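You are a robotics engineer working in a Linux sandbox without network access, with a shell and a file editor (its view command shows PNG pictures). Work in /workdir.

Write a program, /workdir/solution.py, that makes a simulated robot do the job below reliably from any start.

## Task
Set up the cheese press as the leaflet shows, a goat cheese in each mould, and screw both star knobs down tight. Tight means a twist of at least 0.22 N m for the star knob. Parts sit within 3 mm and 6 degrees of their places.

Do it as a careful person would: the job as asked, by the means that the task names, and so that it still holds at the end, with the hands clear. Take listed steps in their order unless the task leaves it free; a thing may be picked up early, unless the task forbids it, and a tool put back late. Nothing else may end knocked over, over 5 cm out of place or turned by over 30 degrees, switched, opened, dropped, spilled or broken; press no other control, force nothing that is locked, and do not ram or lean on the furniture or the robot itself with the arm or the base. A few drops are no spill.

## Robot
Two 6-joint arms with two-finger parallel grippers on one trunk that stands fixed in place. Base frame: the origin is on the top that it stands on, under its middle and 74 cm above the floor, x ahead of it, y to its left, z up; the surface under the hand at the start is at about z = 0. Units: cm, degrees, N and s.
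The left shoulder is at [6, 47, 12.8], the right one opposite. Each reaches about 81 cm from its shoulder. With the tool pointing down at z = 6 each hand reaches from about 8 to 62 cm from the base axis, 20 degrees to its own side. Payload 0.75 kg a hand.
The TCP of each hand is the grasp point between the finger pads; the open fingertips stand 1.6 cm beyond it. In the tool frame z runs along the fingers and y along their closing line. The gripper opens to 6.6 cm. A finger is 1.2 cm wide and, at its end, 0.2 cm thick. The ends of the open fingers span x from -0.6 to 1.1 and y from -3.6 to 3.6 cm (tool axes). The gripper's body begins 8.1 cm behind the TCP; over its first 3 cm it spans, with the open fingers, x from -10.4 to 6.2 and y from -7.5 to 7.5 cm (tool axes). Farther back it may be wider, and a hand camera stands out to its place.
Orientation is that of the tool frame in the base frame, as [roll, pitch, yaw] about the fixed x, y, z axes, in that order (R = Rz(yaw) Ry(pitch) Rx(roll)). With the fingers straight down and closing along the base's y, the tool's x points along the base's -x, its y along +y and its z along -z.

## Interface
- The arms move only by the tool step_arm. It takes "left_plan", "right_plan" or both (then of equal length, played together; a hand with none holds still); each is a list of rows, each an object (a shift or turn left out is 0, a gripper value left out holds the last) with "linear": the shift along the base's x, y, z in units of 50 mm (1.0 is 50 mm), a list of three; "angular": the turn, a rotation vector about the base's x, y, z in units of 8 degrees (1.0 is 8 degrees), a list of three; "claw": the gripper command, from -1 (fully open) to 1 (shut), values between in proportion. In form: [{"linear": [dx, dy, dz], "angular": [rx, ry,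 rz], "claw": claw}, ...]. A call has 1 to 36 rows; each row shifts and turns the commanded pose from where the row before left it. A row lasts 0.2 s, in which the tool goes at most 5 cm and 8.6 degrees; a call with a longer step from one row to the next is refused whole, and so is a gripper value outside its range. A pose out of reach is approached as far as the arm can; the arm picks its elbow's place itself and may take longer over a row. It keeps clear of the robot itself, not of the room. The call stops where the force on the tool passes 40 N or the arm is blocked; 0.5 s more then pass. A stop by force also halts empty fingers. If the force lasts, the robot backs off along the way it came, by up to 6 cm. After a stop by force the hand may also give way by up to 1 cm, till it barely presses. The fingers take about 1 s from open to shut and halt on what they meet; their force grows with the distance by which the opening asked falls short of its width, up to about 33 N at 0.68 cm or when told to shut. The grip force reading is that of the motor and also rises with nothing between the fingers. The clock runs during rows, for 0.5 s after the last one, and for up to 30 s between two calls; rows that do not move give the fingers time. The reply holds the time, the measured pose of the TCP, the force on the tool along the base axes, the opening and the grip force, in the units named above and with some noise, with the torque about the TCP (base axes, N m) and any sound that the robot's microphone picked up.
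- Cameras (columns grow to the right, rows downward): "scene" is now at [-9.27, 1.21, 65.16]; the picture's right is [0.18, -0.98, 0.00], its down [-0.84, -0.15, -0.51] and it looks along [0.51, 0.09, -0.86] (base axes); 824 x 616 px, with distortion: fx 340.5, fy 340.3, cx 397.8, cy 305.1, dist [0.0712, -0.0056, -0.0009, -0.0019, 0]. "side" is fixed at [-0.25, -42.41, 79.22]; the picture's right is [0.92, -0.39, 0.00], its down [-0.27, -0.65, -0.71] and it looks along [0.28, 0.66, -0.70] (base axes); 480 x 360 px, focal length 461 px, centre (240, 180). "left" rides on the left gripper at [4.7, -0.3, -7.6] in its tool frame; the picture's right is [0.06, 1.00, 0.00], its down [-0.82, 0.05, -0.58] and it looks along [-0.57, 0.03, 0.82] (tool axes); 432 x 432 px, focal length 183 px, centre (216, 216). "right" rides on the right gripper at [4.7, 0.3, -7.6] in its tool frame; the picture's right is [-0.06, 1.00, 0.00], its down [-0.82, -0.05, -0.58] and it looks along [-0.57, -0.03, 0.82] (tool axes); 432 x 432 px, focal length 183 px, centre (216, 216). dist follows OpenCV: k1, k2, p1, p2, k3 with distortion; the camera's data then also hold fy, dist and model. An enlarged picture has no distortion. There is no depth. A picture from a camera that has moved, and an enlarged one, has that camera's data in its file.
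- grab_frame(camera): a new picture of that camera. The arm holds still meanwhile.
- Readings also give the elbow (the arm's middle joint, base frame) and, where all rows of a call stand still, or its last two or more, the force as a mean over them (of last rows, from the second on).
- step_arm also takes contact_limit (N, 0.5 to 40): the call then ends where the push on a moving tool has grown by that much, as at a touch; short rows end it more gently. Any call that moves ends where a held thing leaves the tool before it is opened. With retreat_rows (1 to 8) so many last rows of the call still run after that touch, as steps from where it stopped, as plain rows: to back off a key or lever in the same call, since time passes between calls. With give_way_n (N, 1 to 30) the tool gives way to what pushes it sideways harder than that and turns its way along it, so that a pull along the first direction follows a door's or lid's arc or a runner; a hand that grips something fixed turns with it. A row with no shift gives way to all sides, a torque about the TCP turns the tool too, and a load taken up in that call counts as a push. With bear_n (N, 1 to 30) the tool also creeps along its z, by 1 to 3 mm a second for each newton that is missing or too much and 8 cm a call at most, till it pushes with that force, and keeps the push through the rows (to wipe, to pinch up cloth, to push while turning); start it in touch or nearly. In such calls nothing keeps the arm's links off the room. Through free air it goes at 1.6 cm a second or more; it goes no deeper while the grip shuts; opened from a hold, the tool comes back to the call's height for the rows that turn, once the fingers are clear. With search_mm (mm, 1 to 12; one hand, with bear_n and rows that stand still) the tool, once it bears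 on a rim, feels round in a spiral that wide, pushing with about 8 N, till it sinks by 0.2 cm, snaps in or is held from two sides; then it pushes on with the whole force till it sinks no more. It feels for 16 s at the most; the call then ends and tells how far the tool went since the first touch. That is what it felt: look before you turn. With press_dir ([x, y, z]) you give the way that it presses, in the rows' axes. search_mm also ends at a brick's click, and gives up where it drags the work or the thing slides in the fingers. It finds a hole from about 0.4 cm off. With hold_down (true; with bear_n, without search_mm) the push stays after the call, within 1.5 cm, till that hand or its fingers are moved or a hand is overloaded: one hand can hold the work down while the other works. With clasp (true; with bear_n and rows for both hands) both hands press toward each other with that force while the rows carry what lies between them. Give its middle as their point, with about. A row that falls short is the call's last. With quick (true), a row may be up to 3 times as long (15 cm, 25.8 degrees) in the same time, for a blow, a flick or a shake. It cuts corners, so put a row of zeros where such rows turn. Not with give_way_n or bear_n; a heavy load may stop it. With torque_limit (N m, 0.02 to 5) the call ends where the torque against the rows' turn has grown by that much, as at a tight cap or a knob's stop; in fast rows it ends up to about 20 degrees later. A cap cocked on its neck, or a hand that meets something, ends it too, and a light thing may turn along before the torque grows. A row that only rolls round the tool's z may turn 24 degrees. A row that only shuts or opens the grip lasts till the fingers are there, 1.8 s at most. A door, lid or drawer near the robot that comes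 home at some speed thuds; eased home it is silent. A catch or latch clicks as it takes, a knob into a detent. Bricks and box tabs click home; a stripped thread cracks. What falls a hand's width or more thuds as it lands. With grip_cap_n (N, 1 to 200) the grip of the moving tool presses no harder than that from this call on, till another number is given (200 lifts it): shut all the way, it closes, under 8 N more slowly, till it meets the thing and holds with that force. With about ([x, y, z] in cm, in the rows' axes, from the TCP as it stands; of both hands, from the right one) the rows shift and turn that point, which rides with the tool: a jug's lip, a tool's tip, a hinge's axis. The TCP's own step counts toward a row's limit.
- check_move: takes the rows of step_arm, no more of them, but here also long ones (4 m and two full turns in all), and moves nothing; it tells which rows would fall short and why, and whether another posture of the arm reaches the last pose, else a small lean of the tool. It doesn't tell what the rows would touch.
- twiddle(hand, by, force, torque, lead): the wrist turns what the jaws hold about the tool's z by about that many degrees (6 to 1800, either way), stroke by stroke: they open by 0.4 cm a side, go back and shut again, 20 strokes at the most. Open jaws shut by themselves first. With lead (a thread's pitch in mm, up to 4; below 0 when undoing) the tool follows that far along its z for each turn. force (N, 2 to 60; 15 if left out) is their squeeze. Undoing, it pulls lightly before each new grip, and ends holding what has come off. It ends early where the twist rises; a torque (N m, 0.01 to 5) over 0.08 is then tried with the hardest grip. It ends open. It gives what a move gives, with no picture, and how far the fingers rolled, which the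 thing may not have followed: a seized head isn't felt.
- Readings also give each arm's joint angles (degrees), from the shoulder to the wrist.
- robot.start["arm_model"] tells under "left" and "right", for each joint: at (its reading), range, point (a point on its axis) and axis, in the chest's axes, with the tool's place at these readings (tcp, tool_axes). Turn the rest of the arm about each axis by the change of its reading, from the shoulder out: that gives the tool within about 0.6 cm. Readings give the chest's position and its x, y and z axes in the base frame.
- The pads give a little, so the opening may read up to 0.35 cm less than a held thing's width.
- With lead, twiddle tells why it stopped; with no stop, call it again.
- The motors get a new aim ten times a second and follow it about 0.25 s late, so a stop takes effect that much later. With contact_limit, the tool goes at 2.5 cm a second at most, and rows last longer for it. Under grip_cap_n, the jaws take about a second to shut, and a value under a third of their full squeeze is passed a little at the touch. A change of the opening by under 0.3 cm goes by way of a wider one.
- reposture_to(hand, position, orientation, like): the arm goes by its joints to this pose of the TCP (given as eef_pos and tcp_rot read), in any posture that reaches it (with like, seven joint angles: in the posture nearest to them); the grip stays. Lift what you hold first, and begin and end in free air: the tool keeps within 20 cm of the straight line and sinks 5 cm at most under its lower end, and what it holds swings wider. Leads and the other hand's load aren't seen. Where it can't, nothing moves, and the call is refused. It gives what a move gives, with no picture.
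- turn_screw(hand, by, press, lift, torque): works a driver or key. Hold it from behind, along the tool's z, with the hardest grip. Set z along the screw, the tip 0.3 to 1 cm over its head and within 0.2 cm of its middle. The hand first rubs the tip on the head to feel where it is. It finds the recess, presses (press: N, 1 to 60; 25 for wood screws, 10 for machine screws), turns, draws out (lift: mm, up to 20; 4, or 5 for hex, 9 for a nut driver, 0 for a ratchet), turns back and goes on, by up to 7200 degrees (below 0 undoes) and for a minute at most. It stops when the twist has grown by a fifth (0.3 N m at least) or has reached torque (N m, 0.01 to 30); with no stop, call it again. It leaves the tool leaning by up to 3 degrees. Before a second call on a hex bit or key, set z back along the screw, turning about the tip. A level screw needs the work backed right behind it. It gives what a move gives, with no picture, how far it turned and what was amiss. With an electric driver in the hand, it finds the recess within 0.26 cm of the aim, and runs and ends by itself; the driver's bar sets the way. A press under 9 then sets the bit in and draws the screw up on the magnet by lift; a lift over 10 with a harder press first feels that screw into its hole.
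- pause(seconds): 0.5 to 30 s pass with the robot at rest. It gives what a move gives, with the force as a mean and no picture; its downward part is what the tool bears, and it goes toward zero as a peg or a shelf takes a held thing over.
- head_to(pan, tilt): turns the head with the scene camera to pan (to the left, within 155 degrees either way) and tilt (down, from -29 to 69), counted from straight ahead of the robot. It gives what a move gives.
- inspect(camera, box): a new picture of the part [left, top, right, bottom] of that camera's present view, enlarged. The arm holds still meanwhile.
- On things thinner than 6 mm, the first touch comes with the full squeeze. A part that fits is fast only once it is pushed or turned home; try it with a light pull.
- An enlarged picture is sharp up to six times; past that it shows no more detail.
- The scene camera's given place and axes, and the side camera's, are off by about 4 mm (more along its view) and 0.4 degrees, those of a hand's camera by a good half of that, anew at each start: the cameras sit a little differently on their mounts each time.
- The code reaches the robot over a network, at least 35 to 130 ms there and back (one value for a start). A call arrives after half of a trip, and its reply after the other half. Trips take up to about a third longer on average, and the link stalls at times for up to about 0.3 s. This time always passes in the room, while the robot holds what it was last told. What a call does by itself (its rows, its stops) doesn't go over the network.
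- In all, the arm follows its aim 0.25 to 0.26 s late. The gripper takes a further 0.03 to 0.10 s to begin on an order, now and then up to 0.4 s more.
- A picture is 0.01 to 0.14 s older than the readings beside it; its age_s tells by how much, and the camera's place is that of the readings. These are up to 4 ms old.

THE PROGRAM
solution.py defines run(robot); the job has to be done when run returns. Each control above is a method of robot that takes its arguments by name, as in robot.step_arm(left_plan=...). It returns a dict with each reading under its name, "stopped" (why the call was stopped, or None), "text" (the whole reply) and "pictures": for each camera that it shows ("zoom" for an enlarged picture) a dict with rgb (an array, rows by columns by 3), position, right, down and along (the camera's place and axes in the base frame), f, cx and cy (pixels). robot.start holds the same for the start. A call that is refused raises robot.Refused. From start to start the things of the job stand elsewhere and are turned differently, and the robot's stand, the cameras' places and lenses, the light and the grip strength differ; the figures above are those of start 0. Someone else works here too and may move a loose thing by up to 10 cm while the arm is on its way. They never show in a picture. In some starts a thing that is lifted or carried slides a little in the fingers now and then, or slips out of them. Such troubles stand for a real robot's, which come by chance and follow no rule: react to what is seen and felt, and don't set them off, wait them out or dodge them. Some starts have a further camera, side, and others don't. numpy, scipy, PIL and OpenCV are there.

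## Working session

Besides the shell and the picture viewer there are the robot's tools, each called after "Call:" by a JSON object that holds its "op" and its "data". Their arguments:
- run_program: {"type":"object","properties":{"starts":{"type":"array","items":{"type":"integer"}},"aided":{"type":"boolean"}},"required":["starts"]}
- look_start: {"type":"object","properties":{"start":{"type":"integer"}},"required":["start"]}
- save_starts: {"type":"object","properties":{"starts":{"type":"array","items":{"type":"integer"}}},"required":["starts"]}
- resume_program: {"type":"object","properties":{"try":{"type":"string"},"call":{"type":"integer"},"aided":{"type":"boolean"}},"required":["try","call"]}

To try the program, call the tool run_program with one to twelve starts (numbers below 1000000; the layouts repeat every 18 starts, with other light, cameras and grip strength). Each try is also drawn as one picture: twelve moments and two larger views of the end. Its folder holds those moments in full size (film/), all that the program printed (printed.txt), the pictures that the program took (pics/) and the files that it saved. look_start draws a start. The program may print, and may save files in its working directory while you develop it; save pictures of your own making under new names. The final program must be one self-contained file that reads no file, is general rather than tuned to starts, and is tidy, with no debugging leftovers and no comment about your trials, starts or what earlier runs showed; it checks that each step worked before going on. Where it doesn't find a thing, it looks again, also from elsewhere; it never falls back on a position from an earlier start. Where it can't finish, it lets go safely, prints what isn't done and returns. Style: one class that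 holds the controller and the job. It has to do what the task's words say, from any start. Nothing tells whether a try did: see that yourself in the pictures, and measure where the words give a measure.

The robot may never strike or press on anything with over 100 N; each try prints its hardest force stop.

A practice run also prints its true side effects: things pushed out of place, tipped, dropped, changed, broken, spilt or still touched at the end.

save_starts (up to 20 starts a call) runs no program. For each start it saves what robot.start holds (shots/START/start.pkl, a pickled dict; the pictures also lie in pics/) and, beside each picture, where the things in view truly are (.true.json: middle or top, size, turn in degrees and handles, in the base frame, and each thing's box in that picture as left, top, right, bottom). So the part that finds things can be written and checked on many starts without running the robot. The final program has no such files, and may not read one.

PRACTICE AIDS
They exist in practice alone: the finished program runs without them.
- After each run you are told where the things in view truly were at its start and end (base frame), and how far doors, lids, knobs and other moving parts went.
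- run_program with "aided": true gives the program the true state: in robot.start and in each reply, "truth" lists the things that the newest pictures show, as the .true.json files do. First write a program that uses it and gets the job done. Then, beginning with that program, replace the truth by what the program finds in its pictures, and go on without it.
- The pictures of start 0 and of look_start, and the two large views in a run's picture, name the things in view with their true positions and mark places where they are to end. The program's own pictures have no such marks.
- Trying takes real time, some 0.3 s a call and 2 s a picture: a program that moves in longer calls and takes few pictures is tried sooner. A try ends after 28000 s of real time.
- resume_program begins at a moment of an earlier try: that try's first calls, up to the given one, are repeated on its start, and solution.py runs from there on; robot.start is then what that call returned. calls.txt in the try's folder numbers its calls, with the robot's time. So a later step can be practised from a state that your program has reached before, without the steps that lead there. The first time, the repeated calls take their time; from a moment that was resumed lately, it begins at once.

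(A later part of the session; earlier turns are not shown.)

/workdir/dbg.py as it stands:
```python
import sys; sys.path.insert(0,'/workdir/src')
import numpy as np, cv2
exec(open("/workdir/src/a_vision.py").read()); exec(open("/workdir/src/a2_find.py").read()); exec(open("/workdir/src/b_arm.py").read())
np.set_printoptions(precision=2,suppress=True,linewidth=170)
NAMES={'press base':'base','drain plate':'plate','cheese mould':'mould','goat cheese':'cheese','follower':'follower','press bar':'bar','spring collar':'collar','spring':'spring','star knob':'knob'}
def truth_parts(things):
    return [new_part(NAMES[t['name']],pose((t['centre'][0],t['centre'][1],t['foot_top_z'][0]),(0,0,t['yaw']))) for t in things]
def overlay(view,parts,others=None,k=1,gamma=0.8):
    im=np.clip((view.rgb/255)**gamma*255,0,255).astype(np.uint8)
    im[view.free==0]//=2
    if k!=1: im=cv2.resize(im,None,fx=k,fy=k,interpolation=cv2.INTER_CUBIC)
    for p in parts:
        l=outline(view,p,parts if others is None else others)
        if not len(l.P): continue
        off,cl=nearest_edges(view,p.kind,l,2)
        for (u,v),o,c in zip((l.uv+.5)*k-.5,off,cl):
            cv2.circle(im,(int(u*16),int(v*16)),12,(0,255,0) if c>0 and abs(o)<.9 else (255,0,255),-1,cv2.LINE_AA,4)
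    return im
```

```bash
cd /workdir && ls && wc -l src/*.py && cat tests.py && cat bench.py && cat t43.py && cat t42.py
```

```text
bench.py
build.py
crop.py
dbg.py
e1.py
e2.py
e3.py
e4.py
e60.py
e61.py
e62.py
e63.py
ed1.py
ed2.py
ed3.py
exp1.py
exp2.py
kin.py
ld.py
m0.txt
m3.txt
m5.txt
meas.pkl
meas.py
mock
mock.py
mon.txt
mont.py
ov.py
ovs.py
p_fric.py
p_fric2.py
pics
pnp.pkl
pnp.py
pr.sh
rp.py
runb.sh
runs
shots
solution.py
src
src_017
src_018
src_020
src_021
src_022
src_024
start0
sub.py
t1.py
t10.py
t11.py
t12.pkl
t12.py
t13.py
t14.pkl
t14.py
t15.py
t16.py
t17.py
t18.py
t19.py
t2.py
t20.py
t21.py
t22.py
t23.py
t24.py
t25.py
t26.py
t27.py
t28.py
t29.py
t3.pkl
t3.py
t30.py
t31.py
t32.py
t33.py
t34.py
t35.py
t36.py
t36.txt
t37.py
t38.py
t39.py
t4.py
t40.py
t41.py
t42.py
t43.py
t44.py
t5.py
t6.py
t7.py
t8.pkl
t8.py
t9.py
tests.py
vis0.py
   293 src/a2_find.py
   452 src/a_vision.py
   262 src/b_arm.py
  1040 src/c_job.py
   144 src/z_dev.py
  2191 total
TESTS={83:dict(drops=[('mould',1,(0,6.5,6,0))],limit=400),
84:dict(drops=[('mould',1,(-5,-6.5,6,0))],limit=400),
85:dict(drops=[('mould',1,(17,2,7,0))],limit=400),
86:dict(drops=[('mould',2,(5,2.5,9,0))],limit=400),
87:dict(drops=[('mould',2,0.6)],limit=400),
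88:dict(drops=[('mould',1,(33,2,12,0,70))],limit=400),
89:dict(only='knob',drops=[('knob',1,(33,22,13,0,100))],limit=400,stop='tighten'),
90:dict(only='knob',drops=[('knob',1,0.6),('knob',3,0.8)],limit=400,stop='tighten'),
91:dict(only='knob',drops=[('knob',1,(12,22,13,0,105))],limit=400,stop='tighten'),
92:dict(only='spring',drops=[('spring',1,0.5),('spring',3,0.85)],limit=400,stop='tighten'),
93:dict(only='collar',drops=[('collar',1,0.5),('collar',3,0.85),('collar',5,0.7)],limit=400,stop='tighten'),
94:dict(drops=[('cheese',1,0.7)],limit=450),
}
import sys,glob,os,re
from t39 import *
import pickle
def fixtures(run):
    c=pickle.load(open(sorted(glob.glob(f'runs/{run}/ck/*.pkl'))[0],'rb')); return c[3]['fixtures']
def scene(run,n):
    L=[l for l in open(f'runs/{run}/log.txt') if l.split() and l.split()[0]==str(n)]
    fx=fixtures(run)
    m=[re.search(r'(?:look|NOLOOK) (left|right)',l) for l in L]; m=[x for x in m if x]
    k=len(glob.glob(f'runs/{run}/ov/{n:04d}_*.pkl'))-1
    if m:
        vs,ps,a=hv(run,n,k,m[0][1]); vs=vs[:1]; cover(vs[0],clouds_of(fx))
        cks=[f for f in sorted(glob.glob(f'runs/{run}/ck/*.pkl')) if int(f[-8:-4])<=n]
        ps=[new_part(p.kind,p.T,p.state) for p in pickle.load(open(cks[-1],'rb'))[3]['parts']]
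    else:
        vs,ps,o=load(run,n,k)
        for v in vs:
            cover(v,clouds_of(fx))
            for a in o['arms']: mask_arm(v,Record(**a))
    return vs,[p for p in ps if p.state not in('stray','held')]
if __name__=='__main__':
    ims=[];lab=[]
    for a in sys.argv[1:]:
        run,n,kind=a.split(':'); vs,ps=scene(run.replace('_','_start'),int(n))
        t=time.time(); part,merit=find_stray(vs,kind,ps)
        print(a,round(merit,2),*([middle_of(part),part.T[:3,2],round(part.score,2)] if part else []),'%.1f s'%(time.time()-t),flush=True)
        if part:
            v=max(vs,key=lambda v:len(outline(v,part).P)); u,w=project(v,middle_of(part)).astype(int)+100
            im=np.pad(overlay(v,[part],ps+[part]),((100,100),(100,100),(0,0))); u=np.clip(u,90,im.shape[1]-90); w=np.clip(w,90,im.shape[0]-90)
            ims.append(im[w-90:w+90,u-90:u+90]); lab.append('%s %.2f'%(a,merit))
    mont(ims,6,os.environ.get('OUT','pics/a.png'),labels=lab,w=280)
from bench import *
import dbg
ims=[];lab=[]
for run,n in (('025_start88',15),('025_start93',15),('024_start75',10),('018_start21',10)):
    vs,ps=scene(run,n)
    known=ps
    for v in vs: read_colours(v,known)
    maps=[colour_map(v,'grey') for v in vs]
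    for part,col in candidates(vs,maps,'knob',0):
        if any(overlaps(part,o) for o in known): continue
        T=part.T; out=[]
        for reach in (.9,1.4):
            part.T=T; m=settle_on(vs,part,known+[part],reach,4); fit(vs,[(part,on_table('knob',.3))],known+[part],reaches=(4,2.5))
            out.append((part.T[:2,3],round(m,2),round(part.score,2),round(part.shown)))
        print(run,T[:2,3],round(float(col),2),out)
        v=vs[0]; u,w=project(v,middle_of(part)).astype(int)+100
        im=overlay(v,[part],[part]); im[v.free==0]//=2
        for im in (im,np.uint8(maps[0]*255)[...,None].repeat(3,2)):
            im=np.pad(im,((100,100),(100,100),(0,0))); ims.append(im[w-50:w+50,u-50:u+50]); lab.append('%s %.2f'%(run[-2:],part.score))
        break
mont(ims,4,'pics/a.png',labels=lab,w=350)
from bench import *
ims=[];lab=[]
def views_at(run,n,k):
    L=[l for l in open(f'runs/{run}/log.txt') if l.split() and l.split()[0]==str(n)]
    m=[x for x in (re.search(r'(?:look|NOLOOK) (left|right)',l) for l in L) if x]
    if m: vs,ps,a=hv(run,n,k,m[0][1])
    else: vs,ps,o=load(run,n,k)
    return vs,ps
if __name__=='__main__':
  for run,lo,hi,true in (('025_start83',80,125,(33.4,2.6,2.6)),('025_start84',90,120,(7.3,9.1,2.6)),('025_start84',145,175,(31.4,.7,2.8)),('025_start84',238,250,(10.2,-21.5,2.6))):
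    for f in sorted(glob.glob(f'runs/{run}/ov/*.pkl')):
        n,k=map(int,os.path.basename(f)[:-4].split('_'))
        if not lo<=n<=hi: continue
        try: vs,ps=views_at(run,n,k)
        except Exception as e: continue
        if abs(vs[0].T[:3,3]).max()<9: continue
        ms=[p for p in ps if p.kind=='mould' and norm(middle_of(p)-true)<2]
        if not ms: continue
        p=ms[0]
        v=max(vs,key=lambda v:len(outline(v,p).P)+v.f/1e4); u,w=project(v,middle_of(p)).astype(int)+300; r=int(5*v.f/norm(v.T[:3,3]-middle_of(p)))
        sight=v.T[:3,3]-middle_of(p); T=p.T if sight@p.T[:3,2]>0 else overturned(p)
        mouth=new_part('mouth',T); fit(vs,[(mouth,spread(.03,0))],[],reaches=(2,))
        for im in (overlay(v,[mouth],[]),overlay(v,[],[])):
            im=np.pad(im,((300,300),(300,300),(0,0)))
            ims.append(im[max(w-r,0):w+r,max(u-r,0):u+r]); lab.append('%s:%d %.2f %d %.2f'%(run[-2:],n,mouth.score,mouth.shown,(sight@T[:3,2]-2.8)/norm(sight)))
  mont(ims,8,'pics/a.png',labels=lab,w=216)
```

```bash
cd /workdir && cat src/a2_find.py
```

```text
# ---------------------------------------------------------------- finding parts anywhere on the table

CELL = 0.25
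TABLE = np.stack(np.meshgrid(np.arange(-8, 64, CELL), np.arange(-38, 62, CELL), [0], indexing='ij'), -1)[:, :, 0]
# Colours against the table's, in log units: brightness, red over green, yellow over blue.
HUE_AXES = np.float32([(1 / 6, 1 / 6, 1 / 6), (1, -1, 0), (0.5, 0.5, -1)])
HUES = {'table': (0, 0, 0), 'wood': (-0.12, 0.16, 0.24), 'teal': (-0.15, -0.5, -0.43), 'grey': (-0.33, -0.07, -0.15),
        'cream': (0.18, -0.05, 0.05), 'yellow': (-0.1, 0.11, 0.55), 'red': (-0.33, 0.54, 0.16),
        'blue': (-0.18, -0.29, -0.49)}
# For each kind, in the order of search: its colour, and the height at which that fills its footprint.
LOOKS = {'base': ('wood', BASE_TOP), 'plate': ('teal', 1), 'bar': ('wood', 1.2), 'board': ('blue', 1),
         'mould': ('grey', 5.6), 'cheese': ('cream', 3.8), 'follower': ('yellow', 0.75), 'spring': ('red', 1.8),
         'knob': ('grey', 1.9), 'collar': ('grey', 0.5)}
# The colours that a pale part may also show, with the light on its side.
PALE = {'mould': ('cream', 'table'), 'cheese': ('table',)}
# The tilts in which a lost part of each kind is looked for.
TILTS = {'mould': (0, 22, 45, 68, 90, 115, 180), 'cheese': (0, 22, 45, 68, 90), 'follower': (0, 25, 50, 85, 113, 150),
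         'spring': (0, 35, 65, 90), 'collar': (0, 25, 55, 90), 'knob': (0, 25, 50, 90, 150, 180)}


def beside(part, points):
    """For each solid of a part and each point, the level distance between them, and the solids' tops."""
    gaps, tops = [], []
    for s in SHAPES[part.kind]:
        if not s.solid:
            continue
        corners = put(part.T, rims(s))
        tops.append(corners[:, 2].max())
        if s.r and abs(part.T[2, 2]) > 0.999:
            gaps.append(np.linalg.norm(points[..., :2] - corners[:, :2].mean(0), axis=-1) - s.r)
            continue
        x, y = part.T[:2, 2 if s.r else 0]
        axes = np.array([(x, -y), (y, x)]) / np.hypot(x, y)
        Q, corners = points[..., :2] @ axes, corners[:, :2] @ axes
        gaps.append(np.linalg.norm(Q - np.clip(Q, corners.min(0), corners.max(0)), axis=-1))
    return np.array(gaps), np.array(tops)


def part_points(kind):
    return np.vstack([rims(s)[::1 if s.half else 3] * (k, k, 1) for s in SHAPES[kind] if s.solid for k in (0.5, 1)])


def lowest(part):
    return put(part.T, part_points(part.kind))[:, 2].min()


def clashes(part, others):
    """Whether a part would lie inside the table or another part; a smaller one may lie in a mould."""
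    def inside(a, b):
        s, place = SHAPES[b.kind][0], put(inv(b.T), middle_of(a))
        return s.z0 < place[2] < s.z1 and ((np.abs(place[:2]) < s.half).all() if s.half else norm(place[:2]) < s.r)
    solid = [p for p in others if p.kind != 'mould' or part.kind == 'mould']
    return lowest(part) < -1 or any(inside(part, p) or inside(p, part) for p in solid)


def overlaps(a, b):
    """Whether two parts would fill the same space."""
    for p, q in ((a, b), (b, a)):
        points = put(p.T, rims(SHAPES[p.kind][0]) * (0.8, 0.8, 1))
        gaps, tops = beside(q, points)
        if ((gaps < 0.01) & (tops[:, None] > points[:, 2].min() + 0.3)).any() and lowest(q) < points[:, 2].max() - 0.3:
            return True
    return False


def stand(part, others):
    """Sets a part on the board where it is over it, else on the table."""
    raised = any(o.kind == 'board' and beside(o, part.T[:3, 3])[0][0] < 0.01 for o in others)
    part.T[2, 3] = raised * height('board')


def silhouette(view, clouds, grow=0):
    """The pixels that lie between the points of any of these clouds."""
    inside = np.zeros_like(view.free)
    for points in clouds:
        points = points[(points - view.T[:3, 3]) @ view.T[:3, 2] > 1]
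        if len(points):
            hull = cv2.convexHull(np.clip(project(view, points), -9000, 9000).astype(np.int32))
            cv2.fillConvexPoly(inside, hull, 1)
            cv2.polylines(inside, [hull], True, 1, 1 + 2 * int(grow))
    return inside > 0


def clouds_of(parts):
    return [put(p.T, rims(s)) for p in parts for s in SHAPES[p.kind] if s.solid]


def cover(view, clouds):
    """Marks what lies between the points of each cloud as hidden."""
    view.free[silhouette(view, clouds, 1 + view.f / 160)] = 0


def mask_fixtures(view, fixtures):
    """Hides the robot's stands and the leaflet, but for its blank foot, against which parts may be seen."""
    cover(view, [cloud for cloud in clouds_of(fixtures) if cloud[:, 2].max() > 2.1])


def read_colours(view, known):
    """Notes how likely each pixel of a view is to show each colour; the bare table is the measure."""
    hues = cv2.resize(view.log, None, fx=0.5, fy=0.5, interpolation=cv2.INTER_AREA) @ HUE_AXES.T
    pixels = project(view, TABLE[::3, ::3])
    shown = in_view(view, pixels, 0) & (sample(np.float32(silhouette(view, clouds_of(known), 3)), pixels) == 0)
    if shown.sum() > 100:
        hues -= np.median(sample(hues, pixels / 2)[shown], 0)
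        seen = sample(hues, pixels / 2)[shown]
        bare = (np.abs(seen) < (0.2, 0.05, 0.06)).all(1)
        a, b, c = np.linalg.lstsq(np.c_[pixels[shown] / 2, np.ones(len(seen))][bare], seen[bare, 0], rcond=None)[0]
        v, u = np.indices(hues.shape[:2])
        hues[..., 0] -= a * u + b * v + c
    votes = {name: 1 / (((hues - np.float32(hue)) ** 2).sum(2) + 0.002) ** 2 for name, hue in HUES.items()}
    total = sum(votes.values())
    view.colours = {name: vote / total for name, vote in votes.items()}


def colour_map(view, *names):
    return cv2.resize(sum(view.colours[name] for name in names), view.free.shape[::-1])


def stencil(kind, yaw):
    """Weights that sum a map over the kind's footprint, less a band around it."""
    solid = SHAPES[kind][0]
    n = int(np.abs(solid.rim).max() * 1.1 / CELL) + 6
    grid = np.stack(np.meshgrid(*[np.arange(-n, n + 1) * CELL] * 2, indexing='ij'), -1) @ pose(turn=(0, 0, yaw))[:2, :2]
    outside = (np.abs(grid) - solid.half).max(2) if solid.half else np.linalg.norm(grid, axis=2) - solid.r
    inner, band = outside < -0.1, (outside > 0.3) & (outside < 1.1)
    return np.float32(inner / inner.sum() - 0.7 * band / band.sum())


def candidates(views, maps, kind, foot):
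    """The likeliest places for upright parts of this kind, with how well the views' maps fit there."""
    share, count = np.zeros((2,) + TABLE.shape[:2], np.float32)
    for view, likeness in zip(views, maps):
        pixels = project(view, TABLE + (0, 0, foot + LOOKS[kind][1]))
        shown = in_view(view, pixels, 0)
        share += shown * sample(likeness, pixels)
        count += shown
    share /= np.maximum(count, 1)
    yaws = np.arange(0, 180, 4) if SHAPES[kind][0].half else [0]
    sums = np.stack([cv2.filter2D(share, -1, stencil(kind, yaw), borderType=cv2.BORDER_CONSTANT) for yaw in yaws])
    best = sums.max(0)
    for _ in range(3 if len(yaws) > 1 else 14):
        cell = np.unravel_index(best.argmax(), best.shape)
        if best[cell] < 0.12:
            return
        yield new_part(kind, pose(TABLE[cell] + (0, 0, foot), (0, 0, yaws[sums[:, cell[0], cell[1]].argmax()]))), best[cell]
        best[np.linalg.norm(TABLE - TABLE[cell], axis=2) < 2.5] = 0


def find_parts(views, wanted, known, least=0.6):
    """Up to the wanted number of each kind that stand on the table or the board, apart from the known parts."""
    found = []
    for view in views:
        read_colours(view, known)
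    for kind in filter(wanted.get, LOOKS):
        around, tried = known + found, []
        maps = [colour_map(view, LOOKS[kind][0]) for view in views]
        feet = (height('board'), 0) if kind == 'cheese' else (0,)
        for part, colour in (pair for foot in feet for pair in candidates(views, maps, kind, foot)):
            sure = [p for merit, p in tried if merit > 0.78]
            if len(sure) >= wanted[kind]:
                break
            if any(overlaps(part, other) for other in around + sure):
                continue
            for _ in feet:
                stand(part, around)
                match = settle_on(views, part, around + [part], 0.9, 4)
            if match > 0.4 and not any(overlaps(part, other) for other in around + sure):
                fit(views, [(part, on_table(kind, 0.3))], around + [part], reaches=(4, 2.5))
                tried.append((0.6 * part.score + 0.25 * match + 0.15 * colour, part))
        for merit, part in sorted(tried, key=lambda pair: -pair[0]):
            room = sum(p.kind == kind for p in found) < wanted[kind] and not any(overlaps(part, p) for p in found)
            if room and merit > least - 0.15 * (kind == 'board'):
                found.append(part)
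    return found


def find_leaflet(views):
    """The sheet that leans behind the parts."""
    sheet = new_part('sheet', pose((53, 14, 0), (0, -62, 0)))
    sheet.T = search(views, [sheet], [], (8, 12, 0, 0, 0, 3), sheet.T[:3, 3], 6000, 5)[0] @ sheet.T
    fit(views, [(sheet, spread((0.5, 0.5, 0), (0, 2, 1)))], reaches=(7, 5, 3))
    return sheet


def odd_colour(view, kind, known):
    """How likely each pixel is to show the kind's colour where no known part of that colour is."""
    colour = LOOKS[kind][0]
    return colour_map(view, colour) * ~silhouette(view, clouds_of(p for p in known if LOOKS[p.kind][0] == colour), 3)


def clues(view, kind, known):
    """The pixels around which the view has the kind's colour, or edges, that the known parts don't account for."""
    edges = np.hypot(*(cv2.Sobel(view.log, -1, *way) / 8 for way in ((1, 0), (0, 1)))).max(2)
    alike = [p for p in known if LOOKS[p.kind][0] in (LOOKS[kind][0], *PALE.get(kind, ()))]
    colour = odd_colour(view, kind, known)
    if kind in PALE:
        colour += colour_map(view, *PALE[kind]) * silhouette(view, clouds_of(known)) * ~silhouette(view, clouds_of(alike), 3)
    edges = 3 * np.clip(edges / 0.02 - 0.5, 0, 1) * ~silhouette(view, clouds_of(known), 4)
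    size = SHAPES[kind][0].r * view.f / (1.15 * view.T[2, 3])
    shown, pixels = view.free * silhouette(view, [TABLE[::8, ::8].reshape(-1, 3)]), []
    for clue in (colour, colour + edges):
        clue = cv2.GaussianBlur(np.float32(clue * shown), (0, 0), 0.7 * size)
        for _ in range(3):
            for u, v in pixels:
                cv2.circle(clue, (int(u), int(v)), int(1.3 * size), 0, -1)
            if clue.max() > 0.15:
                pixels.append(np.array(np.unravel_index(clue.argmax(), clue.shape)[::-1]))
    return pixels


def feet_at(view, pixel, kind, known):
    """The heights of the surfaces on which a part that is seen at this pixel may lie."""
    levels = np.arange(0, 13, 0.4)
    places = np.array([on_level(view, pixel, z + height(kind) / 2) for z in levels])
    under = [np.where(gaps < 1, tops[:, None], 0) for gaps, tops in (beside(p, places) for p in known)]
    under = np.vstack([0 * levels] + under)
    near = np.abs(under - levels) < 0.3
    feet = []
    for z in np.unique(under[near]):
        if not feet or z > feet[-1] + 1.5:
            feet.append(z)
    return feet


def guesses(view, kind, known):
    """Poses in which a lost part may lie, each with the reach of a search around it."""
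    if kind in LONG:
        colour = odd_colour(view, kind, known)
        lies = [pose(turn=tilt) for tilt in itertools.product((-20, 0, 20), (-14, -7, 0, 7, 14), [0])]
        lies += [pose((0, 0.8 * side, 1.2), (90 * side, 0, 0)) for side in (-1, 1) if kind == 'bar']
        for foot in (0.5, 2.8, 5.6, 11):
            for (part, _), lie in itertools.product(candidates([view], [colour], kind, foot), lies):
                yield part.T @ lie, (1.5, 1.5, 0, 0, 0, 4)
        return
    for pixel in clues(view, kind, known):
        for foot, tilt in itertools.product(feet_at(view, pixel, kind, known), TILTS[kind]):
            for way in np.linspace(0, 360, int(15 * np.sin(np.radians(tilt))) + 1, endpoint=False):
                part = new_part(kind, pose(turn=(0, 0, way)) @ pose(turn=(0, tilt, 0)))
                middle = middle_of(part)
                yield shifted(part.T, on_level(view, pixel, foot + middle[2] - lowest(part)) - middle), (1.6, 1.6, 0, 0, 0, 0)


def without_edges(view, known):
    """A copy of the view in which the edges of the known parts are hidden."""
    view = Record(**vars(view))
    lines, view.free = [outline(view, part, known) for part in known], view.free.copy()
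    for line in lines:
        for (u, v), depth in zip(line.uv, (line.P - view.T[:3, 3]) @ view.T[:3, 2]):
            cv2.circle(view.free, (round(u), round(v)), round(0.25 * view.f / depth), 0, -1)
    return view


def presence(view, colour, part, around, least):
    """How far a view can bear out a part: at least this share of its outline should show, and its face in its colour."""
    eye, middle = view.T[:3, 3], middle_of(part)
    shown = outline(view, part, around + [part]).weight.sum() / edges_of(part, eye)[:, 10].sum()
    points = middle + 0.85 * (put(part.T, part_points(part.kind)) - middle)
    points = points[in_view(view, project(view, points), 0)]
    for other in around:
        points = points[~hides(other, points, eye, 0)]
    return min(shown / least, 1) * min(1.6 * sample(colour, project(view, points)[None]).mean(), 1) if len(points) else 0.0


def find_stray(views, kind, known, seats=(), hints=(), ghosts=()):
    """The best sighting of a part that may lie anywhere and in any way, also in these seats or as hinted, and its merit.

    Ghosts are the places of earlier sightings that were not borne out. A level pose goes before a tilted one as good.
    """
    sightings = [(None, 0)]
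    for whole in views:
        read_colours(whole, known)
        view, tried = without_edges(whole, known), []
        colour, odd = colour_map(view, LOOKS[kind][0], *PALE.get(kind, ())), odd_colour(view, kind, known)
        poses = [(T, (0.3, 0.3, 0, 0, 0, 0), least) for given, least in ((seats, 0.15), (hints, 0.6)) for T in given]
        for T, reach, least in poses + [(*guess, 0.6) for guess in guesses(whole, kind, known)]:
            part = new_part(kind, T, 'stray')
            around = [p for p in known if beside(p, T[:3, 3])[0].min() < 14]
            if kind in LONG or not clashes(part, around):
                motion, match = search([view], [part], around + [part], reach, middle_of(part), 250)
                part.T = motion @ T
                least /= 1 + (kind in LONG)
                tried.append((match * presence(view, colour, part, around, least), part, around, least))
        for _, part, around, least in sorted(tried, key=lambda trial: -trial[0])[:16]:
            fit_freely([view], part, around + [part], 0.4)
            clouds, size = clouds_of([part]), view.f / norm(middle_of(part) - view.T[:3, 3])
            band = silhouette(view, clouds, 0.7 * size) & ~silhouette(view, clouds, 0.15 * size) & (view.free > 0)
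            merit = part.score * presence(view, colour, part, around, least) - odd[band].sum() / max(band.sum(), 1)
            merit -= 0.1 * sum(norm(ghost - middle_of(part)) < 2.5 for ghost in ghosts)
            if not clashes(part, around):
                sightings.append((part, merit))
    return max(sightings, key=lambda pair: pair[1] * (1.15 if pair[0] and abs(pair[0].T[2, 2]) > 0.97 else 1))
```

```bash
cd /workdir && cat t39.py | head -40; sed -i 's/cover(vs\[0\],clouds_of(fx))/mask_fixtures(vs[0],fx)/; s/cover(v,clouds_of(fx))/mask_fixtures(v,fx)/' bench.py; grep -n "sheet\|leaflet" src/*.py
```

```text
from t32 import *
import re
def hv(run,n,k,name):
    vs,ps,o=load(run,n,k); a=[a for a in o['arms'] if a['name']==name][0]
    for v in vs:
        T=v.T; v.T=a['mount']; mask_hand(v,a['opening']); v.T=T
    return vs,ps,a
if __name__=='__main__':
  rows=[]
  for s in (18,19,21,23,26,28):
    run=f'018_start{s}'; L=open(f'runs/{run}/log.txt').read().split('\n'); turns={}
    for i,l in enumerate(L):
        if 'MISHAP a knob' in l: break
        m=re.search(r'roll (\w+) by (-?\d+)',l)
        if m and (int(m.group(2))>0)==(m.group(1)=='right') and abs(int(m.group(2)))>200: turns[m.group(1)]=turns.get(m.group(1),0)+abs(int(m.group(2)))/360
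        if ' look ' in l and '*kno' in l and 'roll' in L[i-1]:
            n=int(l.split()[0]); name=l.split()[3]
            vs,ps,a=hv(run,n,0,name); knob=ps[-1]; marks=ps[:-1]; base=[p for p in ps if p.kind=='base'][0]
            rod=min(put(base.T,[(k*13.5,0,0) for k in(-1,1)]),key=lambda r:norm((r-knob.T[:3,3])[:2]))
            cols=[p for p in marks if p.kind in('collar','spring') and norm((p.T[:3,3]-rod)[:2])<1]
            for p in cols: p.T=pose((*rod[:2],p.T[2,3]))
            T0=vs[0].T
            fit(vs,[(p,on_table(p.kind,.03 if p.kind!='base' else 0)) for p in marks],ps,spread(.3,.3),(4,3,2,2))
            fit(vs,[(knob,spread(.5,(0,0,3)))],ps,reaches=(5,4,3,2))
            d=(rod-vs[0].T[:3,3])[:2]; d/=norm(d); off=(knob.T[:3,3]-rod)[:2]
            rows.append((name=='left',turns.get(name,0),off@d,off@(-d[1],d[0]),knob.T[2,3]-(18.6-.125*turns.get(name,0)),vs[0].T[2,3]-T0[2,3],knob.score,vs[0].T[2,3]-knob.T[2,3],norm((rod-vs[0].T[:3,3])[:2])))
            print(s,n,np.array(rows[-1]))
  R=np.array(rows)
  for k in(0,1): print(np.median(R[R[:,0]==k],0),R[R[:,0]==k].std(0))
src/a2_find.py:96:    """Hides the robot's stands and the leaflet, but for its blank foot, against which parts may be seen."""
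src/a2_find.py:179:def find_leaflet(views):
src/a2_find.py:180:    """The sheet that leans behind the parts."""
src/a2_find.py:181:    sheet = new_part('sheet', pose((53, 14, 0), (0, -62, 0)))
src/a2_find.py:182:    sheet.T = search(views, [sheet], [], (8, 12, 0, 0, 0, 3), sheet.T[:3, 3], 6000, 5)[0] @ sheet.T
src/a2_find.py:183:    fit(views, [(sheet, spread((0.5, 0.5, 0), (0, 2, 1)))], reaches=(7, 5, 3))
src/a2_find.py:184:    return sheet
src/a_vision.py:128:    'leaflet': [block(10, 22, z0, z1, 9.7 + 0.5 * z0, weight=0.0) for z0, z1 in zip(STAIRS, STAIRS[1:])],
src/a_vision.py:129:    'sheet': [flat([(12, 21), (0, 21), (0, -21), (12, -21)], 0)],
src/a_vision.py:137:    'board': ((-1, 0, 1), 0.3), 'sheet': ((-0.3, 0.3, 0.7), 0.1), 'fingers': ((-0.4, -0.4, -0.2), 0.3),
src/b_arm.py:180:        rows.append(room.min(0) if part.kind == 'leaflet' else room)
src/c_job.py:31:    """The leaflet's steps in their order."""
src/c_job.py:100:        """The empty slots of the leaflet's present step."""
src/c_job.py:280:        """Enlarged pictures around these places, without what the arms and the leaflet cover."""
src/c_job.py:292:        """Finds the leaflet, the base and the parts, and corrects the pose of the head's camera by them."""
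src/c_job.py:299:            sheet = find_leaflet(views)
src/c_job.py:300:            leaflet = new_part('leaflet', upright(sheet.T, sheet.T[:3, 3]))
src/c_job.py:301:            for view in views if sheet.score > 0.5 else ():
src/c_job.py:302:                mask_fixtures(view, [leaflet])
src/c_job.py:309:        foot = project(views[0], leaflet.T[:3, 3])
src/c_job.py:313:        leaflet.T[:3, 3] = on_level(views[0], foot, 0)
src/c_job.py:314:        if sheet.score <= 0.5:
src/c_job.py:315:            leaflet.T[0, 3] = max(put(p.T, part_points(p.kind))[:, 0].max() for p in parts) + 1.3
src/c_job.py:318:        self.fixtures.append(leaflet)
src/c_job.py:319:        self.log('leaflet', leaflet.T[:2, 3], round(sheet.score, 2))  # DBG
```

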